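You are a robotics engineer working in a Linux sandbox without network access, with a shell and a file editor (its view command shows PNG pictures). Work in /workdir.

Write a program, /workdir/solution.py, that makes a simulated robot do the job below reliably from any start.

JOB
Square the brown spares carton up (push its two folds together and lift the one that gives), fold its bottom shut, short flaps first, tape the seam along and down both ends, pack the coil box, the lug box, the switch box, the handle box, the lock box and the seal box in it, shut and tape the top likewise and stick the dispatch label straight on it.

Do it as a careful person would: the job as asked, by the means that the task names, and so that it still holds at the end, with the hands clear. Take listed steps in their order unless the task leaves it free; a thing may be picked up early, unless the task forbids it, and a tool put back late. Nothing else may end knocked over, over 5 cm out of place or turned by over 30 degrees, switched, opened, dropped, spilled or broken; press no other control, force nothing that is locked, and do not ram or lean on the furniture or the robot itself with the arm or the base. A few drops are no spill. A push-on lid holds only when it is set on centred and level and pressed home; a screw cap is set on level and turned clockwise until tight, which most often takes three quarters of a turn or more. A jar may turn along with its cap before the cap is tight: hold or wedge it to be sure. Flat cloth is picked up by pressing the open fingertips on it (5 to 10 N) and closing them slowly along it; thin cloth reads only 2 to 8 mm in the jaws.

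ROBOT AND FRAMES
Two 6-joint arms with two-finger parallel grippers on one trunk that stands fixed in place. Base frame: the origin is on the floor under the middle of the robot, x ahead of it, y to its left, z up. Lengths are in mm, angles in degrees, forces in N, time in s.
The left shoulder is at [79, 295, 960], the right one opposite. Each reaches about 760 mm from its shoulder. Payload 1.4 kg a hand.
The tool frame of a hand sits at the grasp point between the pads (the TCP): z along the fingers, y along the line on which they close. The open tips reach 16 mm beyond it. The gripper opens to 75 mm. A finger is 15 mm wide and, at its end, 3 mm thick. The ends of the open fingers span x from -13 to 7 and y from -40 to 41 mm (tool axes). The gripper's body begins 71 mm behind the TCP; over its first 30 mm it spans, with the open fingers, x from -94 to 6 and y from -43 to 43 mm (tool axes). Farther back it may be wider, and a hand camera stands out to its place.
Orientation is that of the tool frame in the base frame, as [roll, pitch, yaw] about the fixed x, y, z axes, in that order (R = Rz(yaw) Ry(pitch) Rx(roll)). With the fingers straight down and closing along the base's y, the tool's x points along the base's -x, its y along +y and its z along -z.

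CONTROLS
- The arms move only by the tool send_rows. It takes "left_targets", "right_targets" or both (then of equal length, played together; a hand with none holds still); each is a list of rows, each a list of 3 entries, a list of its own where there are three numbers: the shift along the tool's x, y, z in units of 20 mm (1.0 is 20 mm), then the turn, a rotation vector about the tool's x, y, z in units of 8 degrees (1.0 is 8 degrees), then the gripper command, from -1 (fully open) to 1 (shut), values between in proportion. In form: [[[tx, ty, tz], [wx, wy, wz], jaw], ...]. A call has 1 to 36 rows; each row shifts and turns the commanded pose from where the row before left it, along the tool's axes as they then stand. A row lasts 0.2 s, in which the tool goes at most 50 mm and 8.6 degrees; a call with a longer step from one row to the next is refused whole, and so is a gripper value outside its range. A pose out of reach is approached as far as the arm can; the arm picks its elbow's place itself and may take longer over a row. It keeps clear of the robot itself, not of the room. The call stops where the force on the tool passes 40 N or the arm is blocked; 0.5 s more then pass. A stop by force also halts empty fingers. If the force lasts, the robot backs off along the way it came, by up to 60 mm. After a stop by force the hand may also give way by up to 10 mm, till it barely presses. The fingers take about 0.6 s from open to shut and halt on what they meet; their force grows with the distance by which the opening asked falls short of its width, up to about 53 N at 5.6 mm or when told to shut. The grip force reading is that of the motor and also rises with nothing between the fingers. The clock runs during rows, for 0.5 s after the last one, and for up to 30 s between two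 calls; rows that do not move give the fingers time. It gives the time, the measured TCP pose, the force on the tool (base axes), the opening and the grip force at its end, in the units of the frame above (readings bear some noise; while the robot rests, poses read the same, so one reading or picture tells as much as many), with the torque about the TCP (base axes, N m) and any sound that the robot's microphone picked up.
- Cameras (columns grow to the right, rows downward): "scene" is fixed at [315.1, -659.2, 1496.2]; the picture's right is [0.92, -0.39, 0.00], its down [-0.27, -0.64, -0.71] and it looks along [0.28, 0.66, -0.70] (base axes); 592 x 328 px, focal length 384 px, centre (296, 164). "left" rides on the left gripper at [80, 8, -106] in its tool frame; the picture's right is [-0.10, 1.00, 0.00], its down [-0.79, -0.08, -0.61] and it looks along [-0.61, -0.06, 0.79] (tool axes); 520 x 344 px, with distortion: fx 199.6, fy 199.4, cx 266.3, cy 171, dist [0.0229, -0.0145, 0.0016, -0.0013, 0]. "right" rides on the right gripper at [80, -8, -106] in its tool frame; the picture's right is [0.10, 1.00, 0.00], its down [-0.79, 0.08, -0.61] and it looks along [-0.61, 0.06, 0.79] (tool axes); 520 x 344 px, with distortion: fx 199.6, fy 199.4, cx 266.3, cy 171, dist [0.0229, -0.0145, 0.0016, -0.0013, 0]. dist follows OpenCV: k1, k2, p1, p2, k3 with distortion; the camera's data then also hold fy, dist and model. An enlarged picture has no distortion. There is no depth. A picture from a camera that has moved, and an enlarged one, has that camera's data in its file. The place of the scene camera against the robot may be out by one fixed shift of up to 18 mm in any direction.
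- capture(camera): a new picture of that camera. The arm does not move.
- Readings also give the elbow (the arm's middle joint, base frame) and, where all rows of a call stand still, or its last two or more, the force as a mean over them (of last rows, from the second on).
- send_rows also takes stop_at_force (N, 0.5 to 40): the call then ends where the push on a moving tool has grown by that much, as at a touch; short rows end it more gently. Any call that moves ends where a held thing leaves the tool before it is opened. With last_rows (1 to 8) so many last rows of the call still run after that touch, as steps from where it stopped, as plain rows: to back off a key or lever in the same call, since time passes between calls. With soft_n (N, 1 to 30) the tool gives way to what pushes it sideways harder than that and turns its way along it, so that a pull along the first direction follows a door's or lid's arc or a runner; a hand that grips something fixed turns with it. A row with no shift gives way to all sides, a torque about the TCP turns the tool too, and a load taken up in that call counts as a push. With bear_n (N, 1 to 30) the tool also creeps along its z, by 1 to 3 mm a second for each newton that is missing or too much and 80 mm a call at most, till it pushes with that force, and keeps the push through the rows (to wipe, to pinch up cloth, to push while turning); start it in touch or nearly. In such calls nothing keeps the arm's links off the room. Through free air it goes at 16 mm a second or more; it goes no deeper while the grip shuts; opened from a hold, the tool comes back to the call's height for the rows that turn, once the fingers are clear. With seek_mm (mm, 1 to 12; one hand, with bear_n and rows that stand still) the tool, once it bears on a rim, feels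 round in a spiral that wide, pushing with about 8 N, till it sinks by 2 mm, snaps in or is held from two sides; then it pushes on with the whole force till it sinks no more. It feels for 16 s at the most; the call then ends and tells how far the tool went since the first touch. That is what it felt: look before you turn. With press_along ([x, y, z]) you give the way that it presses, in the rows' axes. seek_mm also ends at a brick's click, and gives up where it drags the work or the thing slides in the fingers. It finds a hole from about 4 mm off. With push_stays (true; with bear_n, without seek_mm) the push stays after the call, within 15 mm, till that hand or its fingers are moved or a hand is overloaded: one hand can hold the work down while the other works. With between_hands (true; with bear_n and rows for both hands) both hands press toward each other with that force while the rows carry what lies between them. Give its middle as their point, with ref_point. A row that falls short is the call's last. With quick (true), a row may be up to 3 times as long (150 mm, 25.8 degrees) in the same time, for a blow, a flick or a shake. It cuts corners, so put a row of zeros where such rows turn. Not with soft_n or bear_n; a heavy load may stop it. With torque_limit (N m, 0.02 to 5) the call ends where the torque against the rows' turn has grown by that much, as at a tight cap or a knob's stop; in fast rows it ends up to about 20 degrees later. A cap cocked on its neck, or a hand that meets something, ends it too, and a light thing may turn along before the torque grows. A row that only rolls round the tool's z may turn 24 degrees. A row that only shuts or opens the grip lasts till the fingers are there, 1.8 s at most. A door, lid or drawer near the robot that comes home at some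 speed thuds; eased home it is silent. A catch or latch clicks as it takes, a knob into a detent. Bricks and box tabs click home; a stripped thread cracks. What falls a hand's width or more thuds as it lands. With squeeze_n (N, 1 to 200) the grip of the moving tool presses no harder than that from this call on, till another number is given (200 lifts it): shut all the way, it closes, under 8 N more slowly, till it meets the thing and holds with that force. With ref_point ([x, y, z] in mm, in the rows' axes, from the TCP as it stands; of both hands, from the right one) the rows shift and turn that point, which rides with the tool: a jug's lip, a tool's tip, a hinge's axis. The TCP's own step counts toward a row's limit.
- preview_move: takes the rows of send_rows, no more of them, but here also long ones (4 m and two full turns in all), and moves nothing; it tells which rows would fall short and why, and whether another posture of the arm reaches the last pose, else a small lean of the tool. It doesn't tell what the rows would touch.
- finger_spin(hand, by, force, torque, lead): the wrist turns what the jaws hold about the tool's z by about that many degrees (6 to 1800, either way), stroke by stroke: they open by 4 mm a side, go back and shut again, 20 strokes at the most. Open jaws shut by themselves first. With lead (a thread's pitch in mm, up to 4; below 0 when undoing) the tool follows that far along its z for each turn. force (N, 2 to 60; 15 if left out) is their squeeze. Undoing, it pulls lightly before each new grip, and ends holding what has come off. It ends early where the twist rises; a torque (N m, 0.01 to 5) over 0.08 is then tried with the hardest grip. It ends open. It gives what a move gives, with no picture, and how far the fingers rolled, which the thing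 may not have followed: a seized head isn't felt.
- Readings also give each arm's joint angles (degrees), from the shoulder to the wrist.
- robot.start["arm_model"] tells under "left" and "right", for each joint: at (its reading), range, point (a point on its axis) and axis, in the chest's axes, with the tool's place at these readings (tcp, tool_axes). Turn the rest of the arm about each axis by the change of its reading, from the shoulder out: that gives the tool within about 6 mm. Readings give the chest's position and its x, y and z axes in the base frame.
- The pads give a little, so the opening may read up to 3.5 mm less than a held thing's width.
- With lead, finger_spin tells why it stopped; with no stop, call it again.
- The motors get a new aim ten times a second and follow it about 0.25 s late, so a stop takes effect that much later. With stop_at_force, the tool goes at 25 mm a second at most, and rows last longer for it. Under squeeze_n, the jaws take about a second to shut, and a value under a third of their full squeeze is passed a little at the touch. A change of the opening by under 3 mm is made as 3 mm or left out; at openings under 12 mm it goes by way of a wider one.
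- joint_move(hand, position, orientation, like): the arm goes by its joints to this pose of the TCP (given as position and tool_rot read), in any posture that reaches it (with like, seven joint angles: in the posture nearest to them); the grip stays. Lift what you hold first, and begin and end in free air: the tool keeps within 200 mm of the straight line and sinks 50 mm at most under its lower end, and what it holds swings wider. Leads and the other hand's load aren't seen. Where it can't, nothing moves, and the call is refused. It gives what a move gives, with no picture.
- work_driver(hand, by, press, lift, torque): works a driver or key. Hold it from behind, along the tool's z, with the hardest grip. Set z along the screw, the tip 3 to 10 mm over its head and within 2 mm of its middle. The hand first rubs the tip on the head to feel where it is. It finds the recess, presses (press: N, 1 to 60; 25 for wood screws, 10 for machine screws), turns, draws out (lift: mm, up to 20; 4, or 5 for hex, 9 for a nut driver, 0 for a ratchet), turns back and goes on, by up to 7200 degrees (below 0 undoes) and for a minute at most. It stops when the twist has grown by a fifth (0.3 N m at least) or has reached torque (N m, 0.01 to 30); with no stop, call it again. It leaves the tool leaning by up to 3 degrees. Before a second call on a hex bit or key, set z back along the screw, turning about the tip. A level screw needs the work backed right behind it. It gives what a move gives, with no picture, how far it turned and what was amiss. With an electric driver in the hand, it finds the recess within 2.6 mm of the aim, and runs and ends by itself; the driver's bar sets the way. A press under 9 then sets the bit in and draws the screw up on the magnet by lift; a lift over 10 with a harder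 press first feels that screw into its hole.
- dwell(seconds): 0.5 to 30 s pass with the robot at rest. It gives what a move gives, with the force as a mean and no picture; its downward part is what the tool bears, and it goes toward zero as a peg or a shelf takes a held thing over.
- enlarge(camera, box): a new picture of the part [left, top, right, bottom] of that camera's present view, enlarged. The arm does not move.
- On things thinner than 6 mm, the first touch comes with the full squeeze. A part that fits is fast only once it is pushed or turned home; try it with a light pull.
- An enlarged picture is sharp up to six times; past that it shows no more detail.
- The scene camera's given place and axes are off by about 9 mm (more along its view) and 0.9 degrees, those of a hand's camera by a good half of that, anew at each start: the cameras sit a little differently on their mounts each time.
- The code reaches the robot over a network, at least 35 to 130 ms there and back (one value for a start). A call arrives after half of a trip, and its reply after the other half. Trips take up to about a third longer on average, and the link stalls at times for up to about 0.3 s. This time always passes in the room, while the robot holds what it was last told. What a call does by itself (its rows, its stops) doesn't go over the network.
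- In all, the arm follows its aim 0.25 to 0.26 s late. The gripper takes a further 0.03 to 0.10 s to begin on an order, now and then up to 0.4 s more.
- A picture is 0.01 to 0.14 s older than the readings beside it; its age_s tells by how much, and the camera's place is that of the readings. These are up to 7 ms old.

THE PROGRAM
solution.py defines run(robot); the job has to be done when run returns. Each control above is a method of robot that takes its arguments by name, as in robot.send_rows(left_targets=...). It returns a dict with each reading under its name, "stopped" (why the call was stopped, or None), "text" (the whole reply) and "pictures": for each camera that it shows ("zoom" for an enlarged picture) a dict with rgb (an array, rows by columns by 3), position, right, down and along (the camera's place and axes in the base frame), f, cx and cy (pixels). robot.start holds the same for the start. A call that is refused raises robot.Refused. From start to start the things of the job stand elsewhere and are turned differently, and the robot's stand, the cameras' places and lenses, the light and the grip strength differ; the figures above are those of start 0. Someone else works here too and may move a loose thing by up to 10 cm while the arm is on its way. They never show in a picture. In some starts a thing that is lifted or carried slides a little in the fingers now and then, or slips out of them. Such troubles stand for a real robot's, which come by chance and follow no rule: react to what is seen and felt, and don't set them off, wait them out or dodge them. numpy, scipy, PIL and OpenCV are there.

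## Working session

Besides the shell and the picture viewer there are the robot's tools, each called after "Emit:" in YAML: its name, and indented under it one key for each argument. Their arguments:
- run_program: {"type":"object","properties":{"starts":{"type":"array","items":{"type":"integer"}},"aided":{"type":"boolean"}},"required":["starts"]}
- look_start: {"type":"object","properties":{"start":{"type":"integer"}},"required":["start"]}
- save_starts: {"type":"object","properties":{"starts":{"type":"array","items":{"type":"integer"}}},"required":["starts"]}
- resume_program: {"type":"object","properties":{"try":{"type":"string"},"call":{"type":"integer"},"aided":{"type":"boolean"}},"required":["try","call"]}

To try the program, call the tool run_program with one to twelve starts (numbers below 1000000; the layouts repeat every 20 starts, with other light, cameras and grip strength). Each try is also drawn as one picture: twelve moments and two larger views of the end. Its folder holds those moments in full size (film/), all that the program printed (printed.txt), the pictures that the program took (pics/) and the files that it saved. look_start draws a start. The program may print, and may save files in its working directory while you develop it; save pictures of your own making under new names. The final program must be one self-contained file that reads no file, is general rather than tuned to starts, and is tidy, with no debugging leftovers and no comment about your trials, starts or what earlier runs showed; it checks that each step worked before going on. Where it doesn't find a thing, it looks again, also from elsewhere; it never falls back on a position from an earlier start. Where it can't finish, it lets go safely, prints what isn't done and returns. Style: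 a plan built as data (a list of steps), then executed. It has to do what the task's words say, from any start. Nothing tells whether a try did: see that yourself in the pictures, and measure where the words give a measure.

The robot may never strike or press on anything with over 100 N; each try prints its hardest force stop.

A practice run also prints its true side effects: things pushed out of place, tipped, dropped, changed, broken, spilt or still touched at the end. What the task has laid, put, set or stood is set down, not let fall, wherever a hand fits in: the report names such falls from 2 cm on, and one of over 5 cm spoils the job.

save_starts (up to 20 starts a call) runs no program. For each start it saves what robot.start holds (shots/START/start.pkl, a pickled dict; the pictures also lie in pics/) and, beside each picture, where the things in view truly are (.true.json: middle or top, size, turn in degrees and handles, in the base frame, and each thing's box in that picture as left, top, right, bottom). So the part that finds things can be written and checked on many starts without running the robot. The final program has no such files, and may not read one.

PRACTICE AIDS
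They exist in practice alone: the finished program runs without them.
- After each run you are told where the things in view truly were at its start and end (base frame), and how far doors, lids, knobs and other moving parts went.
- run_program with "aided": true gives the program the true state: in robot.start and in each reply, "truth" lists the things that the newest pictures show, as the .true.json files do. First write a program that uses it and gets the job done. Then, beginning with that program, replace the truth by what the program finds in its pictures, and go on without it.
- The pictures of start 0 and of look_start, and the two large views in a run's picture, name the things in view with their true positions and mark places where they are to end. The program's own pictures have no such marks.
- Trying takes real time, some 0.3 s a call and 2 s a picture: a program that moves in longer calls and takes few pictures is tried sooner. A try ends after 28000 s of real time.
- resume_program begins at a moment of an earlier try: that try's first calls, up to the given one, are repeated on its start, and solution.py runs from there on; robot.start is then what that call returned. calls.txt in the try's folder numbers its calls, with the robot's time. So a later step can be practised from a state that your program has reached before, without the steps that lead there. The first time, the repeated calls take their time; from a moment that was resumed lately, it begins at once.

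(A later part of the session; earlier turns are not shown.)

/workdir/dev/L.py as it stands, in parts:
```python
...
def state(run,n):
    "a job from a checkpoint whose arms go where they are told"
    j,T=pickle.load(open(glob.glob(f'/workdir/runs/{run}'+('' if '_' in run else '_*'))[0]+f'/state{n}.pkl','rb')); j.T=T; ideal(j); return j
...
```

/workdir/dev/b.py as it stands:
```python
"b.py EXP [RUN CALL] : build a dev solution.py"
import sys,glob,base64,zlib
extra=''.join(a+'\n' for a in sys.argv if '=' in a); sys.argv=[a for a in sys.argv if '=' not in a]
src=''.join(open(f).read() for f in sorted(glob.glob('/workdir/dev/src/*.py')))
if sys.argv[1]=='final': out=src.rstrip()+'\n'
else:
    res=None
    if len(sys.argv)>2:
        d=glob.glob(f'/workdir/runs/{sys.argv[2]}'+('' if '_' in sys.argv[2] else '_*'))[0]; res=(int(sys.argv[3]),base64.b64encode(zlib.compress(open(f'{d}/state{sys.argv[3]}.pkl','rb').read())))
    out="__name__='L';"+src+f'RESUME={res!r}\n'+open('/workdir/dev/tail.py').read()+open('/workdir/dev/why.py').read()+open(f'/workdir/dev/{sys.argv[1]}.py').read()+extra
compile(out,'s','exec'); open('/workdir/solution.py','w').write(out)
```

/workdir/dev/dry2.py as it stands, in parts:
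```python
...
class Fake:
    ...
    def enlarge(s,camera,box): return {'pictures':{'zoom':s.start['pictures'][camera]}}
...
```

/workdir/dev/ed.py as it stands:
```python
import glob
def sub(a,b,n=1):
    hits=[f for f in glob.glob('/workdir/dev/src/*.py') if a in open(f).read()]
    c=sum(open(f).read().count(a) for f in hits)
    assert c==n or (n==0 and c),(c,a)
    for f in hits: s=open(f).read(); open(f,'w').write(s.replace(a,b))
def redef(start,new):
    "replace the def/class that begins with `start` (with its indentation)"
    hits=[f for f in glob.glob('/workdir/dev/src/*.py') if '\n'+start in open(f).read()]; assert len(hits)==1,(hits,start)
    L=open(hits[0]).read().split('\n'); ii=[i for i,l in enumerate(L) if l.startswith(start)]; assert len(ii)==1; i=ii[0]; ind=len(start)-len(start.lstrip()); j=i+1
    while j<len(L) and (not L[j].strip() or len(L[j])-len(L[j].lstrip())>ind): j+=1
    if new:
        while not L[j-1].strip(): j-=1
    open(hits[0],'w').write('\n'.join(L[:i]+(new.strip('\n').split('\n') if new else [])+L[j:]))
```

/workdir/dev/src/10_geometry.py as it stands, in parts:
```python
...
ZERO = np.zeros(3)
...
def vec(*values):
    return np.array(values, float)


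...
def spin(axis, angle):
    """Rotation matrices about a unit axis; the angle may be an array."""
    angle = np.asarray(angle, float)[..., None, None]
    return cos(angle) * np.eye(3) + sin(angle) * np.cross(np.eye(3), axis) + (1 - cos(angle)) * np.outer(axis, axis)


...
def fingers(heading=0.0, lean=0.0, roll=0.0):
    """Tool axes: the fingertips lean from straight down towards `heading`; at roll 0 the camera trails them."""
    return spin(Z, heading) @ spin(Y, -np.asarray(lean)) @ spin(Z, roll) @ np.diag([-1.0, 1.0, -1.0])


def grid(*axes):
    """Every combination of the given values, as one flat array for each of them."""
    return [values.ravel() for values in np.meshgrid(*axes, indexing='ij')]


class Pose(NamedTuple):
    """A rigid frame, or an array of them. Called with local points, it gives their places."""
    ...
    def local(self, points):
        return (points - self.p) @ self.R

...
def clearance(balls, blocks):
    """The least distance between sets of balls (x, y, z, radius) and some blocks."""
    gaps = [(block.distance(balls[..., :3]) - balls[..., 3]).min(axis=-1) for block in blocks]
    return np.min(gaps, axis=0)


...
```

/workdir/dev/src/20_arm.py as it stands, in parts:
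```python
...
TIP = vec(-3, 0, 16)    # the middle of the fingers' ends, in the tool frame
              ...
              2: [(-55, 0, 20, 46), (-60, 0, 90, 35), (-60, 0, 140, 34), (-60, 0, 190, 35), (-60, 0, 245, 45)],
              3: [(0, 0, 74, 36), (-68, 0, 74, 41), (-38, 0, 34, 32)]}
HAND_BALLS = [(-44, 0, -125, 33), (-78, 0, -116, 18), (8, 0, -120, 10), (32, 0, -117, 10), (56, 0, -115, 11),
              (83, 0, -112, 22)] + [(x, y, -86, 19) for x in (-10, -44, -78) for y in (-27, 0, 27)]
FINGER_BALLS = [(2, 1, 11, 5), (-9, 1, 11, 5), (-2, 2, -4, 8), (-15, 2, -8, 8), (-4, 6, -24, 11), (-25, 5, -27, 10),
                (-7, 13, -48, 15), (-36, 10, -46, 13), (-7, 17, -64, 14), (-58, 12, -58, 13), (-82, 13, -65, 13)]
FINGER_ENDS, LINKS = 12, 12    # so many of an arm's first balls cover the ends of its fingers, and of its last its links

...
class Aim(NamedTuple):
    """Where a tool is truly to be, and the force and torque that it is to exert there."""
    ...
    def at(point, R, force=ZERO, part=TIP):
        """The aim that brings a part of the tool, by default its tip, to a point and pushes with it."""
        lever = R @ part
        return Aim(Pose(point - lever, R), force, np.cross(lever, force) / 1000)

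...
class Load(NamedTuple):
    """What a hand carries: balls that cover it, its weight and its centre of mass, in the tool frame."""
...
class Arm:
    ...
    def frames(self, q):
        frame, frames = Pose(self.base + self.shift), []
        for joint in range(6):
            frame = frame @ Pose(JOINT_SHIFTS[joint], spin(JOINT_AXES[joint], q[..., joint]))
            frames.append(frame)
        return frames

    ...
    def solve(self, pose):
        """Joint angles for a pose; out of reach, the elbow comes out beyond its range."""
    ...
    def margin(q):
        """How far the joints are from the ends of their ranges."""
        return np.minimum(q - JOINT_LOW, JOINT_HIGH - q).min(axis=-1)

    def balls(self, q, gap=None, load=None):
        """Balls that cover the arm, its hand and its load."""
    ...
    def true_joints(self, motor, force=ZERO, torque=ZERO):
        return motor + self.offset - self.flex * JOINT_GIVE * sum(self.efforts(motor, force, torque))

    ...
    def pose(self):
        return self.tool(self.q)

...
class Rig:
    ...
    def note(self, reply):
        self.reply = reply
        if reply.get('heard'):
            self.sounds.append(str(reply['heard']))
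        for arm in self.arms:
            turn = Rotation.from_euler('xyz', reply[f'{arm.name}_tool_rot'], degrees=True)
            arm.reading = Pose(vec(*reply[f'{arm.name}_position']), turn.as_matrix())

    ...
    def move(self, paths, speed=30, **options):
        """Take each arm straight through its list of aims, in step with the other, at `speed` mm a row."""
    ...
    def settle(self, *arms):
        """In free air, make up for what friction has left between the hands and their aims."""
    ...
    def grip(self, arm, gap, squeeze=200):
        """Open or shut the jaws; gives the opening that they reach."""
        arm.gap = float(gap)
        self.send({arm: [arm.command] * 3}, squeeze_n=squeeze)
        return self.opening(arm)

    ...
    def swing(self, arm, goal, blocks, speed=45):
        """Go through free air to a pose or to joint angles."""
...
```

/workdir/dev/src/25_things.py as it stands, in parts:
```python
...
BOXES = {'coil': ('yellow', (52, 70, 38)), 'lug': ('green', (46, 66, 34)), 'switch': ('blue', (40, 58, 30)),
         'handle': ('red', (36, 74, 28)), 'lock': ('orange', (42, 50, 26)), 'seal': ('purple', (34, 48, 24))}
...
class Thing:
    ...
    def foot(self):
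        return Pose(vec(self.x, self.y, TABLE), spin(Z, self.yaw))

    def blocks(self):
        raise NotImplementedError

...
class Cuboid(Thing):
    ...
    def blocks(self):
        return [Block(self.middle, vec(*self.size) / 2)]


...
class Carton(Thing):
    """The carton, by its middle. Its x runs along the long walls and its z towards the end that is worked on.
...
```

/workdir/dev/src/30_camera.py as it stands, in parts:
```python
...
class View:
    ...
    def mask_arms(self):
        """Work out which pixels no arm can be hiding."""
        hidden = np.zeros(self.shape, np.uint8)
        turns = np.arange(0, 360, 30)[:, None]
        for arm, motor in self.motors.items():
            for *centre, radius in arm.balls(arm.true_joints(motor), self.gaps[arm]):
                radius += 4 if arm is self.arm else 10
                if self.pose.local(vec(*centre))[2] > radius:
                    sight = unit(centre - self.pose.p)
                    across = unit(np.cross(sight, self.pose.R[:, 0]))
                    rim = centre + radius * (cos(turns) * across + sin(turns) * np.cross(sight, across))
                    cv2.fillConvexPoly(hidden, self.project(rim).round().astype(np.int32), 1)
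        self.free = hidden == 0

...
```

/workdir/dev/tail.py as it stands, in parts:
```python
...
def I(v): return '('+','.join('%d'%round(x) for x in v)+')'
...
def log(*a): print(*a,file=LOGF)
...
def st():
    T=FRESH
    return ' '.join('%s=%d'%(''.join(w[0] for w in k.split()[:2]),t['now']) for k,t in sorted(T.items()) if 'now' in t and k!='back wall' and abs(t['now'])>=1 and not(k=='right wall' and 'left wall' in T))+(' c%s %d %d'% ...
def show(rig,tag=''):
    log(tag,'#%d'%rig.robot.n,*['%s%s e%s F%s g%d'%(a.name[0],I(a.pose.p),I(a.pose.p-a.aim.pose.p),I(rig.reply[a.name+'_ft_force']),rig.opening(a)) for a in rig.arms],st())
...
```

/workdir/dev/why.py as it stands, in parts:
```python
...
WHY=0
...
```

```bash
cd /workdir/dev; cat > p1.py <<'E'
from L import *
j=state('050',388); WHY=0
for n in BOXES: j.things.pop(n)
def path(arm,c,B,pose,load):
    du,dv=grid(np.arange(-15,16,5),np.arange(-10,11,5)); sh=np.stack([du,dv,0*du],-1)@c.foot.R.T; p=pose.p; 
    q=arm.solve(pose)
    if arm.margin(q)<4: return -99
    worst=clearance(arm.balls(q,48)[FINGER_ENDS:],B)
    if worst<-3: return worst
    for h in range(9):
        P=p+sh+22*Z; q=arm.solve(Pose(P,np.array([pose.R]*len(P)))); r=np.minimum(clearance(arm.balls(q,48,load)[:,FINGER_ENDS:],B),arm.margin(q)-3); k=r.argmax(); p=P[k]; worst=min(worst,r[k])
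    return worst
for sx,sy,yaw in [(350,-145,-90),(460,-145,-90),(350,-125,-41),(440,-125,-41),(400,0,-90)]:
  c=Carton(sx,sy,yaw,90,False,90); j.things['carton']=c; B=[b for i,b in enumerate(c.blocks()) if i%3<2]
  print('site',sx,sy,yaw)
  for arm in j.arms:
    for hd in (180,0):
      out=[]
      for u in (-70,-55,-25,0,25,55,70):
        res=[]
        for v in (-28,28):
          best=(-99,0)
          for lean in range(-40,41,5):
            R=c.foot.R@fingers(hd,lean); a=Aim.at(c.foot((u,v,7+15)),R,part=TIP-9*Z)
            load=Load(tuple((*a.pose.local(c.foot((u+x,v+y,22))),15) for x in(-15,15) for y in(-6,6)))
            best=max(best,(path(arm,c,B,a.pose,load),lean))
          res.append(best)
        out.append('%4d:%s'%(u,'/'.join('%d@%d'%b if b[0]>-99 else '-' for b in res)))
      if '@' in ''.join(out): print(' ',arm.name[0],'%3d'%hd,' '.join(o.ljust(20) for o in out))
E
time python3 p1.py
```

```text
site 350 -145 -90
  l   0  -70:-7@20/-7@20      -55:-7@25/-7@25      -25:-7@10/-7@20        0:-7@35/-7@40       25:-8@15/-15@25      55:-7@40/-8@40       70:-7@35/-7@40    
  r 180  -70:-7@35/-7@30      -55:-7@-20/-7@25     -25:-7@10/-8@20        0:-8@0/-9@25        25:-8@30/-9@20       55:-7@25/-10@20      70:-8@5/-11@15    
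  r   0  -70:-8@-35/-27@-40   -55:-7@-35/-26@-40   -25:-7@-10/-21@-5      0:-8@-10/-19@0      25:-8@5/-16@-40      55:-8@-20/-8@-20     70:-10@-15/-10@-15
site 460 -145 -90
  l   0  -70:-7@20/-14@25     -55:-8@25/-18@30     -25:-7@30/-13@35       0:-7@40/-7@40       25:-18@40/-          55:-8@40/-           70:-/-            
  r 180  -70:-7@30/-10@30     -55:-7@-20/-8@20     -25:-7@15/-9@20        0:-8@25/-11@25      25:-8@20/-10@20      55:-7@-5/-11@15      70:-7@20/-11@15   
  r   0  -70:-7@-30/-20@0     -55:-7@-20/-20@0     -25:-7@-15/-19@5       0:-7@-10/-18@5      25:-8@15/-16@-40     55:-7@-20/-7@-20     70:-7@30/-10@-15  
site 350 -125 -41
  l   0  -70:-8@5/-7@20       -55:-8@25/-7@5       -25:-7@30/-7@30        0:-7@40/-7@25       25:-8@15/-7@15       55:-7@25/-7@30       70:-7@40/-7@30    
  r 180  -70:-7@30/-10@-15    -55:-7@30/-8@-20     -25:-7@15/-15@5        0:-8@-5/-16@5       25:-7@-20/-17@5      55:-7@5/-19@5        70:-7@-35/-19@0   
  r   0  -70:-7@0/-12@15      -55:-7@15/-12@15     -25:-7@-10/-11@15      0:-8@0/-12@25       25:-7@10/-10@20      55:-7@-20/-8@-20     70:-8@35/-10@-15  
site 440 -125 -41
  l   0  -70:-7@10/-7@20      -55:-8@25/-7@25      -25:-7@20/-7@30        0:-7@35/-7@40       25:-18@40/-15@25     55:-7@35/-8@40       70:-8@40/-7@40    
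  r 180  -70:-10@-15/-10@-15  -55:-7@20/-7@-20     -25:-7@5/-16@-40       0:-7@-10/-18@5      25:-7@-20/-19@5      55:-7@-25/-20@0      70:-7@-40/-24@-10 
  r   0  -70:-7@0/-11@15      -55:-7@15/-11@15     -25:-8@10/-10@20       0:-7@25/-10@25      25:-7@15/-9@20       55:-7@35/-8@-20      70:-7@40/-9@30    
site 400 0 -90
  l 180  -70:-12@-30/-12@-30  -55:-12@-40/-10@-25  -25:-/-                0:-/-               25:-/-               55:-/-               70:-/-            
  l   0  -70:-7@-5/-8@20      -55:-7@5/-8@25       -25:-7@20/-8@30        0:-7@25/-7@25       25:-7@15/-8@15       55:-7@30/-7@30       70:-7@30/-8@30    
  r 180  -70:-7@40/-8@40      -55:-7@25/-7@30      -25:-7@15/-8@15        0:-8@25/-7@25       25:-7@20/-7@20       55:-7@25/-8@25       70:-7@10/-8@20    
  r   0  -70:-/-              -55:-/-              -25:-/-                0:-/-               25:-/-               55:-12@-40/-10@-25   70:-12@-30/-12@-30
real	0m3.660s
user	0m3.514s
sys	0m0.070s
```

```bash
cd /workdir/dev; cat > p2.py <<'E'
def experiment(job):
    rig=job.rig; a=job.right; c=job.carton; R=c.foot.R@fingers(180,2)
    def tc():
        job.rig.robot.enlarge(camera='scene',box=[150,80,400,320]) if 'carton' not in FRESH else 0
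        t=FRESH['carton']; return job.G(vec(*t['centre'])-76.75*(spin(Z,t['yaw'])@Y))
    def sweep(z,axis,span,step):
        p0=tc(); p0[2]=z; rig.move({a:[Aim(Pose(p0,R))]},12); rig.settle(a); out=[]
        for s in (1,-1):
            for d in span:
                rig.move({a:[Aim(Pose(p0+s*d*axis,R))]},8); p=tc(); out.append('%d:%d(%d)'%(s*d,(a.pose.p-p)@axis,(p-p0)@axis))
        rig.move({a:[Aim(Pose(p0+span[0]*axis,R)),Aim(Pose(p0,R))]},8)
        log('gap',a.gap,'z',z,I(axis),*out,st())
    a.gap=50; p=tc(); p[2]=970; job.swing(a,Pose(p,R))
    sweep(875,X,(25,40,50),0)
    sweep(845,X,(20,32,42),0)
    sweep(800,X,(20,32,42),0)
    sweep(765,X,(10,25,40),0)
    sweep(765,Y,(10,25,40),0)
    rig.grip(a,0); sweep(800,X,(20,35,50),0)
    p=tc(); p[2]=800; rig.move({a:[Aim(Pose(p,R)),Aim(Pose(p+170*Z,R))]},12); show(rig)
E
python3 b.py p2 050 388
```

```text
(no output)
```

Emit:
resume_program:
  try: "050_start0"
  call: 388
  aided: true

```text
start 0: the program ran to its end; ended at 777 s after 64 calls; force stops 0; side effects: none; picture: runs/051_start0/film.png
truly, at the start (base frame, mm): brown spares carton middle [493.0, -65.0, 742.0], turned -75.0 degrees; coil box middle [620.0, 199.0, 759.0], turned -93.0 degrees; brown spares carton inside top [450.0, -76.0, 818.0], turned -75.0 degrees; lug box middle [615.0, 103.0, 757.0], turned 108.0 degrees; switch box middle [524.0, 132.0, 755.0], turned -177.0 degrees; handle box middle [436.0, 208.0, 754.0], turned -80.0 degrees; lock box middle [573.0, 320.0, 753.0], turned -13.0 degrees; seal box middle [492.0, 302.0, 752.0], turned -3.0 degrees; dispatch label middle [725.0, 154.0, 815.0], turned -79.0 degrees; brown spares carton front bottom flap middle [407.0, -88.0, 742.0],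 turned to 0.0 degrees (shut 90.0, open 0.0); brown spares carton left bottom flap middle [402.0, -53.0, 748.0], turned to 0.0 degrees (shut 90.0, open 0.0); brown spares carton back bottom flap middle [445.0, -233.0, 751.0], turned to 0.0 degrees (shut 90.0, open 0.0); brown spares carton left wall middle [484.0, -31.0, 748.0], turned to 2.0 degrees (shut 90.0, open 0.0); brown spares carton back wall middle [531.0, -210.0, 751.0], turned to 178.0 degrees (shut 90.0, open 0.0); brown spares carton left top flap middle [567.0, -10.0, 748.0], turned to 0.0 degrees (shut 90.0, open 0.0); brown spares carton front top flap middle [579.0, -43.0, 742.0], turned to 0.0 degrees (shut 90.0, open 0.0)
truly, at the end (base frame, mm): brown spares carton middle [522.0, -142.0, 792.0], turned -85.0 degrees; coil box middle [620.0, 199.0, 759.0], turned -93.0 degrees; brown spares carton inside top [446.0, -149.0, 748.0], turned -85.0 degrees; lug box middle [615.0, 103.0, 757.0], turned 108.0 degrees; switch box middle [400.0, 278.0, 755.0], turned 73.0 degrees; handle box middle [436.0, 208.0, 754.0], turned -80.0 degrees; lock box middle [573.0, 320.0, 753.0], turned -13.0 degrees; seal box middle [492.0, 302.0, 752.0], turned -3.0 degrees; dispatch label middle [725.0, 154.0, 815.0], turned -79.0 degrees; brown spares carton back top flap middle [369.0, -155.0, 881.0], turned to -0.2 degrees (shut 90.0, open 0.0); brown spares carton front top flap middle [523.0, -142.0, 881.0], turned to -1.4 degrees (shut 90.0, open 0.0); brown spares carton right top flap middle [457.0, -261.0, 877.0], turned to -1.5 degrees (shut 90.0, open 0.0); brown spares carton left top flap middle [435.0, -36.0, 877.0], turned to -1.4 degrees (shut 90.0, open 0.0); brown spares carton back wall middle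 [369.0, -155.0, 792.0], turned to 89.4 degrees (shut 90.0, open 0.0); brown spares carton right wall middle [456.0, -260.0, 792.0], turned to 90.6 degrees (shut 90.0, open 0.0); brown spares carton left wall middle [435.0, -37.0, 792.0], turned to 90.6 degrees (shut 90.0, open 0.0)
truly, parts that move: brown spares carton front bottom flap turns from 90 (shut) to 0 (open) degrees: 0 at the start, 0 to 90.2 on the way, 90.1 at the end; brown spares carton left bottom flap turns from 90 (shut) to 0 (open) degrees: 0 at the start, 0 to 0 on the way, 0 at the end; brown spares carton back bottom flap turns from 90 (shut) to 0 (open) degrees: 0 at the start, 0 to 0 on the way, 0 at the end; brown spares carton left wall turns from 90 (shut) to 0 (open) degrees: 2 at the start, 2 to 90.7 on the way, 90.6 at the end; brown spares carton back wall turns from 90 (shut) to 0 (open) degrees: 178 at the start, 89.4 to 178 on the way, 89.4 at the end; brown spares carton left top flap turns from 90 (shut) to 0 (open) degrees: 0 at the start, -1.6 to 0 on the way, -1.4 at the end; brown spares carton front top flap turns from 90 (shut) to 0 (open) degrees: 0 at the start, -2.5 to 6 on the way, -1.4 at the end; brown spares carton right top flap turns from 90 (shut) to 0 (open) degrees: -0 at the start, -1.5 to -0 on the way, -1.5 at the end
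```

```bash
cd /workdir/dev; ./lg
```

```text
# /workdir/runs/051_start0
gap 50 z 875 (1,0,0) 25:25(0) 40:37(1) 50:45(3) -25:-20(0) -40:-30(-2) -50:-39(-5) fb=90 lw=90 c(536,-145,792) -90 90
gap 50 z 845 (1,0,0) 20:20(0) 32:30(0) 42:36(3) -20:-18(0) -32:-26(-1) -42:-31(-5) fb=90 rw=90 c(527,-142,792) -89 90
gap 50 z 800 (1,0,0) 20:19(0) 32:26(2) 42:31(6) -20:-22(2) -32:-24(-3) -42:-27(-10) fb=90 lw=90 rb=89 c(513,-140,792) -89 90
  !! 421 736.1 {'the right forearm leant on something, up to 5 N': ''}
  !! 422 736.8 {'the right forearm leant on something, up to 7 N': ''}
  !! 423 737.6 {'the right forearm leant on something, up to 7 N': ''}
  !! 424 738.6 {'the right forearm leant on something, up to 6 N': ''}
  !! 425 739.5 {'the right forearm leant on something, up to 6 N': ''}
  !! 426 740.5 {'the right forearm leant on something, up to 5 N': ''}
  !! 427 742.5 {'the right forearm leant on something, up to 6 N': ''}
  !! 428 743.5 {'the right forearm leant on something, up to 7 N': ''}
gap 50 z 765 (1,0,0) 10:12(2) 25:22(6) 40:27(9) -10:-1(3) -25:-25(0) -40:-25(-6) fb=90 ft=-2 lw=90 rb=89 c(519,-141,792) -89 90
gap 50 z 765 (0,1,0) 10:7(2) 25:20(3) 40:21(17) -10:-4(-1) -25:-5(-16) -40:-4(-32) fb=90 ft=-1 lt=-1 lw=90 rb=89 c(531,-154,792) -89 90
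gap 0.0 z 800 (1,0,0) 20:21(0) 35:35(0) 50:43(5) -20:-20(1) -35:-30(0) -50:-35(-9) fb=90 ft=-1 lw=90 rb=89 c(522,-142,792) -85 90
 #452 l(284,214,1077) e(2,-2,-3) F(0,1,0) g0 r(436,-150,973) e(1,-2,3) F(-1,-1,-1) g0 ft=-1 lt=-1 lw=90 rt=-1 c(522,-142,792) -85 90
```

```bash
cd /workdir/dev; cat > x_.py <<'E'
from L import *
j=state('050',388); a=j.right
for n,k,r,T in pickle.load(open('/workdir/runs/051_start0/log.pkl','rb')):
    if 418<=n<=442 and k=='send_rows':
        j.rig.note(r); q=a.q; F=a.frames(q); m=F[3]((-68,0,74)); t=T.get('carton'); c=j.G(vec(*t['centre'])-76.75*(spin(Z,t['yaw'])@Y)) if t else ZERO; c[2]=0
        print(n,'tcp',I(a.pose.p-c),'F',I(r['right_ft_force']),'wrist',I(F[4].p-c),'motor',I(m-c),'j4',I(F[3].p-c),I(q),[x for x in r if 'leant' in x])
E
python3 x_.py
```

```text
418 tcp (-28,-1,799) F (1,0,0) wrist (-29,37,967) motor (30,71,968) j4 (-30,36,1041) (31,34,102,42,2,-60) []
419 tcp (14,-4,797) F (2,0,1) wrist (15,35,965) motor (75,66,965) j4 (14,34,1039) (28,41,91,48,2,-63) []
420 tcp (10,1,772) F (0,1,1) wrist (4,38,940) motor (63,70,943) j4 (1,36,1014) (29,42,96,39,1,-62) []
421 tcp (9,3,770) F (1,0,0) wrist (3,37,939) motor (62,70,943) j4 (-1,35,1013) (29,42,97,39,2,-62) ['the right forearm leant on something, up to 5 N']
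422 tcp (8,3,770) F (0,-1,1) wrist (2,38,938) motor (62,71,942) j4 (-1,36,1012) (29,42,97,39,2,-62) ['the right forearm leant on something, up to 7 N']
423 tcp (8,4,770) F (0,-1,2) wrist (2,39,938) motor (62,72,942) j4 (-1,37,1012) (29,42,96,39,2,-62) ['the right forearm leant on something, up to 7 N']
424 tcp (12,5,770) F (0,-2,1) wrist (7,40,939) motor (67,73,942) j4 (4,38,1013) (29,43,94,40,2,-62) ['the right forearm leant on something, up to 6 N']
425 tcp (23,4,768) F (-1,-1,2) wrist (18,39,936) motor (78,71,940) j4 (15,38,1010) (28,46,89,42,2,-63) ['the right forearm leant on something, up to 6 N']
426 tcp (27,3,769) F (-2,-1,1) wrist (26,40,937) motor (87,71,938) j4 (25,39,1011) (27,48,85,46,2,-64) ['the right forearm leant on something, up to 5 N']
427 tcp (-2,6,769) F (1,0,1) wrist (-9,41,938) motor (51,74,942) j4 (-12,39,1012) (30,41,99,37,2,-61) ['the right forearm leant on something, up to 6 N']
428 tcp (-26,3,761) F (2,1,2) wrist (-27,42,929) motor (31,77,930) j4 (-28,42,1003) (31,39,104,36,1,-60) ['the right forearm leant on something, up to 7 N']
429 tcp (-25,5,762) F (4,2,4) wrist (-32,44,930) motor (26,81,932) j4 (-34,43,1004) (32,37,107,33,0,-59) []
430 tcp (-21,-1,759) F (0,1,5) wrist (-12,42,925) motor (46,76,922) j4 (-10,44,999) (30,44,97,42,2,-61) []
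431 tcp (-20,-1,759) F (-2,0,2) wrist (-11,42,925) motor (48,76,922) j4 (-7,44,999) (30,44,96,43,2,-62) []
432 tcp (-11,-4,761) F (0,-1,-1) wrist (-9,36,928) motor (51,68,928) j4 (-9,36,1002) (28,44,95,41,2,-62) []
433 tcp (-10,-3,761) F (-1,-1,0) wrist (-9,36,928) motor (51,68,929) j4 (-9,36,1002) (28,44,95,41,2,-62) []
434 tcp (-10,-3,761) F (0,0,0) wrist (-10,36,929) motor (50,68,930) j4 (-11,36,1003) (28,44,95,40,2,-62) []
435 tcp (-9,7,764) F (0,0,1) wrist (-11,45,932) motor (48,79,934) j4 (-13,44,1006) (30,44,94,41,2,-61) []
436 tcp (-11,21,767) F (0,0,1) wrist (-14,57,935) motor (44,93,937) j4 (-16,56,1009) (31,45,92,42,2,-59) []
437 tcp (-17,22,767) F (-1,-1,0) wrist (-20,59,935) motor (37,96,937) j4 (-22,57,1009) (33,46,89,43,2,-58) []
438 tcp (-15,-4,764) F (2,1,-1) wrist (-17,33,932) motor (43,64,934) j4 (-19,32,1006) (28,43,97,39,2,-63) []
439 tcp (-15,-6,764) F (0,1,0) wrist (-16,32,932) motor (45,61,933) j4 (-18,31,1006) (26,41,99,39,2,-65) []
440 tcp (-15,-4,763) F (2,1,1) wrist (-17,33,931) motor (45,61,933) j4 (-19,32,1005) (24,40,101,37,2,-67) []
441 tcp (-8,17,765) F (1,1,0) wrist (-12,55,932) motor (48,88,935) j4 (-14,54,1006) (29,44,95,40,1,-62) []
442 tcp (-8,17,764) F (0,0,0) wrist (-11,54,932) motor (48,86,934) j4 (-14,52,1006) (29,44,95,40,2,-62) []
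```

View /workdir/runs/051_start0/film.png

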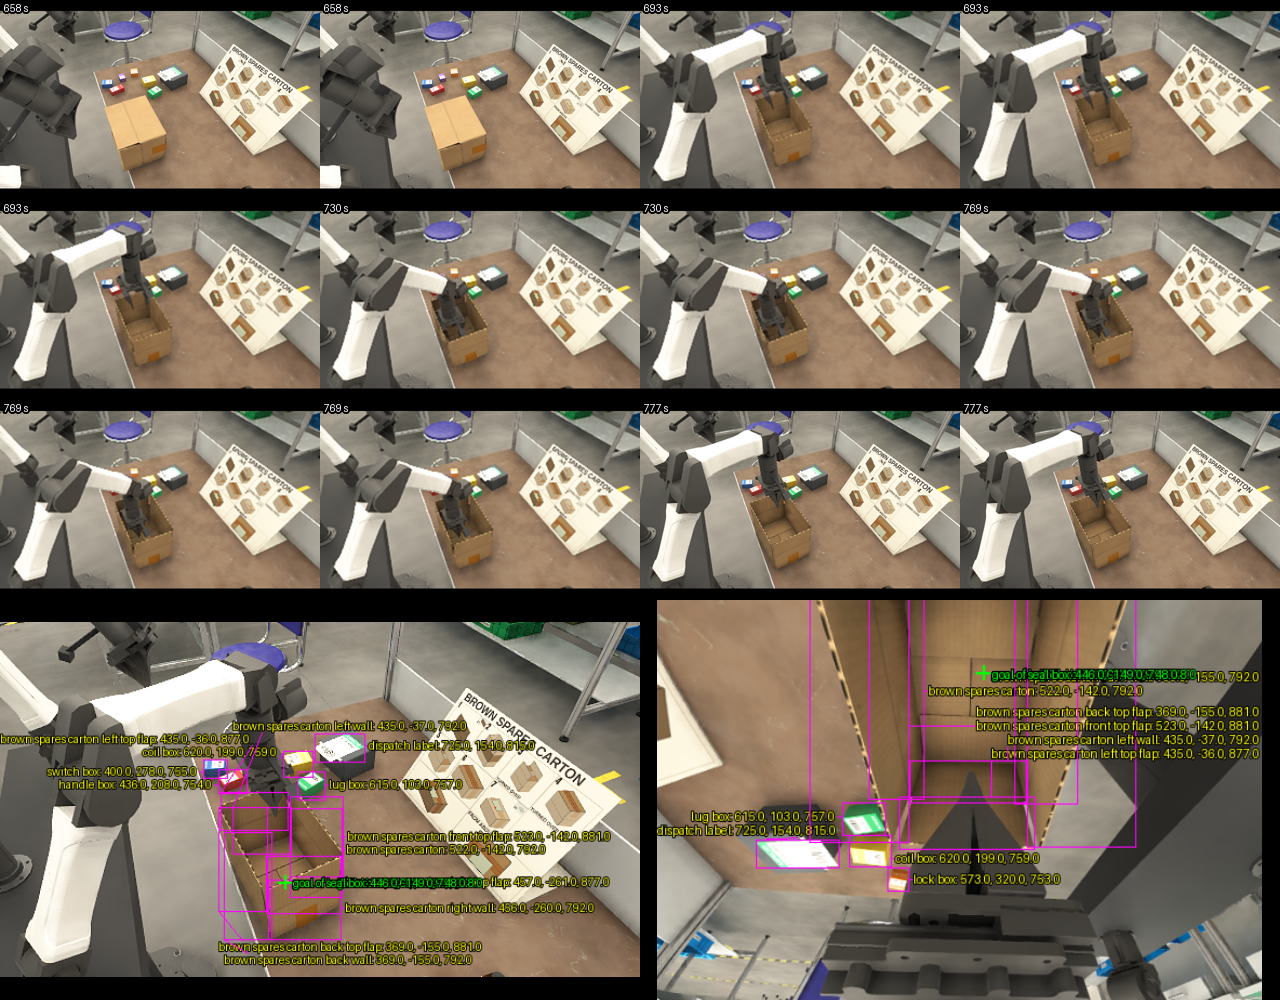

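```bash
cd /workdir/dev; cat > x_.py <<'E'
from ed import *
sub("3: [(0, 0, 74, 36), (-68, 0, 74, 41), (-38, 0, 34, 32)]}","3: [(0, 0, 74, 36), (-52, 0, 74, 29), (-82, 0, 74, 29), (-38, 0, 34, 32)]}")
sub("""(-15, 2, -8, 8), (-4, 6, -24, 11), (-25, 5, -27, 10),
                (-7, 13, -48, 15), (-36, 10, -46, 13), (-7, 17, -64, 14), (-58, 12, -58, 13), (-82, 13, -65, 13)]""","""(-15, 2, -8, 8), (-3, 1, -26, 9), (-25, 1, -27, 9),
                (-3, 2, -48, 10), (-40, 2, -44, 10), (-5, 6, -64, 12), (-60, 4, -57, 11), (-82, 6, -65, 12)]""")
sub("FINGER_ENDS, LINKS = 12, 12","FINGER_ENDS, LINKS = 12, 13")
sub("""            for *centre, radius in arm.balls(arm.true_joints(motor), self.gaps[arm]):
                radius += 4 if arm is self.arm else 10
""","""            q = arm.true_joints(motor)
            finger_backs = arm.balls(q, self.gaps[arm] + 28, Load())[FINGER_ENDS:-LINKS - len(HAND_BALLS)]
            for *centre, radius in (*arm.balls(q, self.gaps[arm]), *finger_backs):
                radius += 4 if arm is self.arm else 12
""")
E
python3 x_.py; sed -i 's/7+15)),R/7+22)),R/; s/for v in (-28,28)/for v in (-26,26)/' p1.py; python3 p1.py
```

```text
site 350 -145 -90
  l   0  -70:-2@10/-2@10      -55:0@5/0@5          -25:-2@20/-2@20        0:-6@35/-6@35       25:0@15/-15@25       55:3@35/2@35         70:3@35/2@40      
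  r 180  -70:3@35/2@35        -55:3@30/2@30        -25:3@10/3@10          0:2@0/-4@0          25:-2@20/-2@20       55:0@5/0@5           70:-2@10/-2@10    
  r   0  -70:-3@-35/-22@-20   -55:-3@-25/-19@-15   -25:0@-15/-12@-10      0:3@-5/-5@0         25:0@5/-3@5          55:-7@-20/-7@-20     70:-8@-40/-8@-40  
site 460 -145 -90
  l   0  -70:-4@20/-11@25     -55:-2@15/-11@30     -25:-6@30/-8@35        0:-6@35/-6@40       25:-18@40/-          55:-4@40/-           70:-/-            
  r 180  -70:3@40/0@35        -55:3@35/2@30        -25:2@10/2@10          0:2@0/-5@0          25:-1@-10/-2@20      55:0@5/-1@5          70:-2@10/-2@10    
  r   0  -70:-5@-30/-5@0      -55:-5@-5/-4@5       -25:-1@-10/-5@10       0:2@0/-5@0          25:2@10/-3@10        55:-1@25/-7@20       70:-4@30/-8@-40   
site 350 -125 -41
  l   0  -70:-2@10/-2@10      -55:0@5/0@5          -25:-2@20/-2@20        0:-6@35/-6@35       25:0@15/0@15         55:3@35/3@30         70:3@35/3@40      
  r 180  -70:-4@35/-8@-40     -55:-2@25/-6@20      -25:3@10/-2@10         0:2@0/-5@0          25:-2@-10/-5@10      55:0@5/-4@5          70:-5@0/-5@0      
  r   0  -70:-2@10/-2@10      -55:0@5/-1@5         -25:-1@-10/-2@20       0:2@0/-5@0          25:3@10/2@10         55:2@35/1@25         70:3@35/-3@35     
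site 440 -125 -41
  l   0  -70:-2@10/-2@10      -55:-2@15/-2@15      -25:-2@20/-2@20        0:-6@35/-6@35       25:-18@40/-15@25     55:0@40/2@35         70:2@40/3@40      
  r 180  -70:-8@-40/-8@-40    -55:-6@20/-7@20      -25:3@10/-3@10         0:2@-5/-5@0         25:-1@-10/-12@-5     55:-5@-25/-7@-5      70:-4@-30/-11@-10 
  r   0  -70:-2@10/-2@10      -55:0@5/-1@5         -25:-2@20/-2@20        0:1@0/-5@0          25:2@10/3@10         55:2@35/3@30         70:2@40/0@35      
site 400 0 -90
  l 180  -70:-8@-40/-8@-40    -55:-12@-40/-7@-20   -25:-/-                0:-/-               25:-/-               55:-/-               70:-/-            
  l   0  -70:-2@10/-2@10      -55:0@5/0@5          -25:-2@20/-2@20        0:0@0/-4@0          25:2@10/3@10         55:3@30/2@35         70:3@40/2@35      
  r 180  -70:3@40/3@35        -55:2@35/3@35        -25:2@10/2@10          0:0@0/-4@0          25:-2@20/-2@20       55:0@5/0@5           70:-2@10/-2@10    
  r   0  -70:-/-              -55:-/-              -25:-/-                0:-/-               25:-/-               55:-12@-40/-7@-20    70:-8@-40/-8@-40  
```

```bash
cd /workdir/dev; cat > p1.py <<'E'
from L import *
j=state('050',388); WHY=0
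for n in BOXES: j.things.pop(n)
def path(arm,c,B,hd,lean,u,v,z,load,show=0):
    du,dv,dl=grid(np.arange(-20,21,5),np.arange(-10,11,5),(-4,0,4)); s=vec(u,v,lean)
    def ev(S,z):
        R=c.foot.R@fingers(hd,S[:,2]); P=c.foot(np.column_stack([S[:,0],S[:,1],0*S[:,0]+z]))-7*R[:,:,2]; q=arm.solve(Pose(P,R))
        return clearance(arm.balls(q,48,load)[:,FINGER_ENDS:],B),arm.margin(q)
    w,m=ev(s[None],z); w,m=w[0],m[0]
    if w<-3 or m<4: return -99,0
    for h in range(1,10):
        S=s+np.stack([du,dv,dl],-1); r,mm=ev(S,z+22*h); k=(np.minimum(np.minimum(r,12),(mm-4))-.01*abs(dl)).argmax(); s=S[k]; w=min(w,r[k]); m=min(m,mm[k])
        if show: print(22*h,s,r[k].round(),mm[k].round())
    return w,m
if __name__=='__main__':
 for sx,sy,yaw in [(330,-20,-90),(400,-20,-90),(450,-20,-90),(450,20,-90),(460,-20,-65),(460,-30,-41),(450,-125,-41)]:
  c=Carton(sx,sy,yaw,90,False,90); j.things['carton']=c; B=[b for i,b in enumerate(c.blocks()) if i%3<2]
  print('site',sx,sy,yaw)
  for arm,hd,us in ((j.left,0,(10,25,35,75)),(j.right,180,(0,-25,-65))):
      out=[]
      for u in us:
        res=[]
        for v in (-26,26):
          best=(-99,0,0); z=7+(19 if abs(u)>50 else 26)
          for lean in range(0,41,3):
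            R=c.foot.R@fingers(hd,lean); a=Aim.at(c.foot((u,v,z)),R,part=TIP-9*Z)
            load=Load(tuple((*a.pose.local(c.foot((u+x,v+y,22))),15) for x in(-12,12) for y in(-6,6)))
            w,m=path(arm,c,B,hd,lean,u,v,z,load); best=max(best,(w,m,lean),key=lambda b:min(b[0],b[1]-4))
          res.append(best)
        out.append('%4d:%s'%(u,'/'.join('%d,%d@%d'%b if b[0]>-99 else '-' for b in res)))
      if '@' in ''.join(out): print(' ',arm.name[0],'%3d'%hd,' '.join(o.ljust(24) for o in out))
E
python3 p1.py
```

```text
site 330 -20 -90
  l   0   10:3,16@3/3,16@3         25:2,17@12/2,17@12       35:2,28@18/2,28@18       75:3,50@39/2,50@39    
  r 180    0:2,16@0/-1,16@3       -25:3,16@9/3,16@9        -65:3,53@36/3,53@36    
site 400 -20 -90
  l   0   10:2,15@3/3,15@3         25:3,16@12/3,16@12       35:2,24@18/2,23@18       75:3,44@39/2,44@39    
  r 180    0:2,16@0/0,16@0        -25:3,16@9/3,16@12       -65:3,48@33/3,47@36    
site 450 -20 -90
  l   0   10:3,15@6/-              25:3,14@9/-2,13@18       35:3,18@18/2,17@21       75:2,38@39/3,37@39    
  r 180    0:2,15@0/0,12@0        -25:2,16@9/3,16@9        -65:3,41@36/3,42@33    
site 450 20 -90
  l   0   10:2,14@3/3,13@6         25:3,14@12/2,14@9        35:2,18@18/2,17@18       75:2,37@39/2,37@39    
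  r 180    0:2,15@0/-             -25:2,16@9/3,11@12       -65:3,39@36/3,40@33    
site 460 -20 -65
  l   0   10:-2,14@9/-             25:3,11@12/-2,18@18      35:3,19@18/2,21@21       75:3,50@39/2,43@39    
  r 180    0:2,5@0/-1,7@3         -25:3,9@9/3,11@12        -65:3,21@36/-          
site 460 -30 -41
  l   0   10:-/-                   25:2,11@15/2,8@15        35:3,11@18/3,13@18       75:2,44@39/3,44@39    
  r 180    0:2,11@0/-1,10@3       -25:3,7@9/2,7@9          -65:-/-                
site 450 -125 -41
  l   0   10:-/-                   25:-/-                   35:-/-                   75:-/2,7@39           
  r 180    0:2,8@0/-1,9@3         -25:2,7@9/0,10@9         -65:-/-                
```

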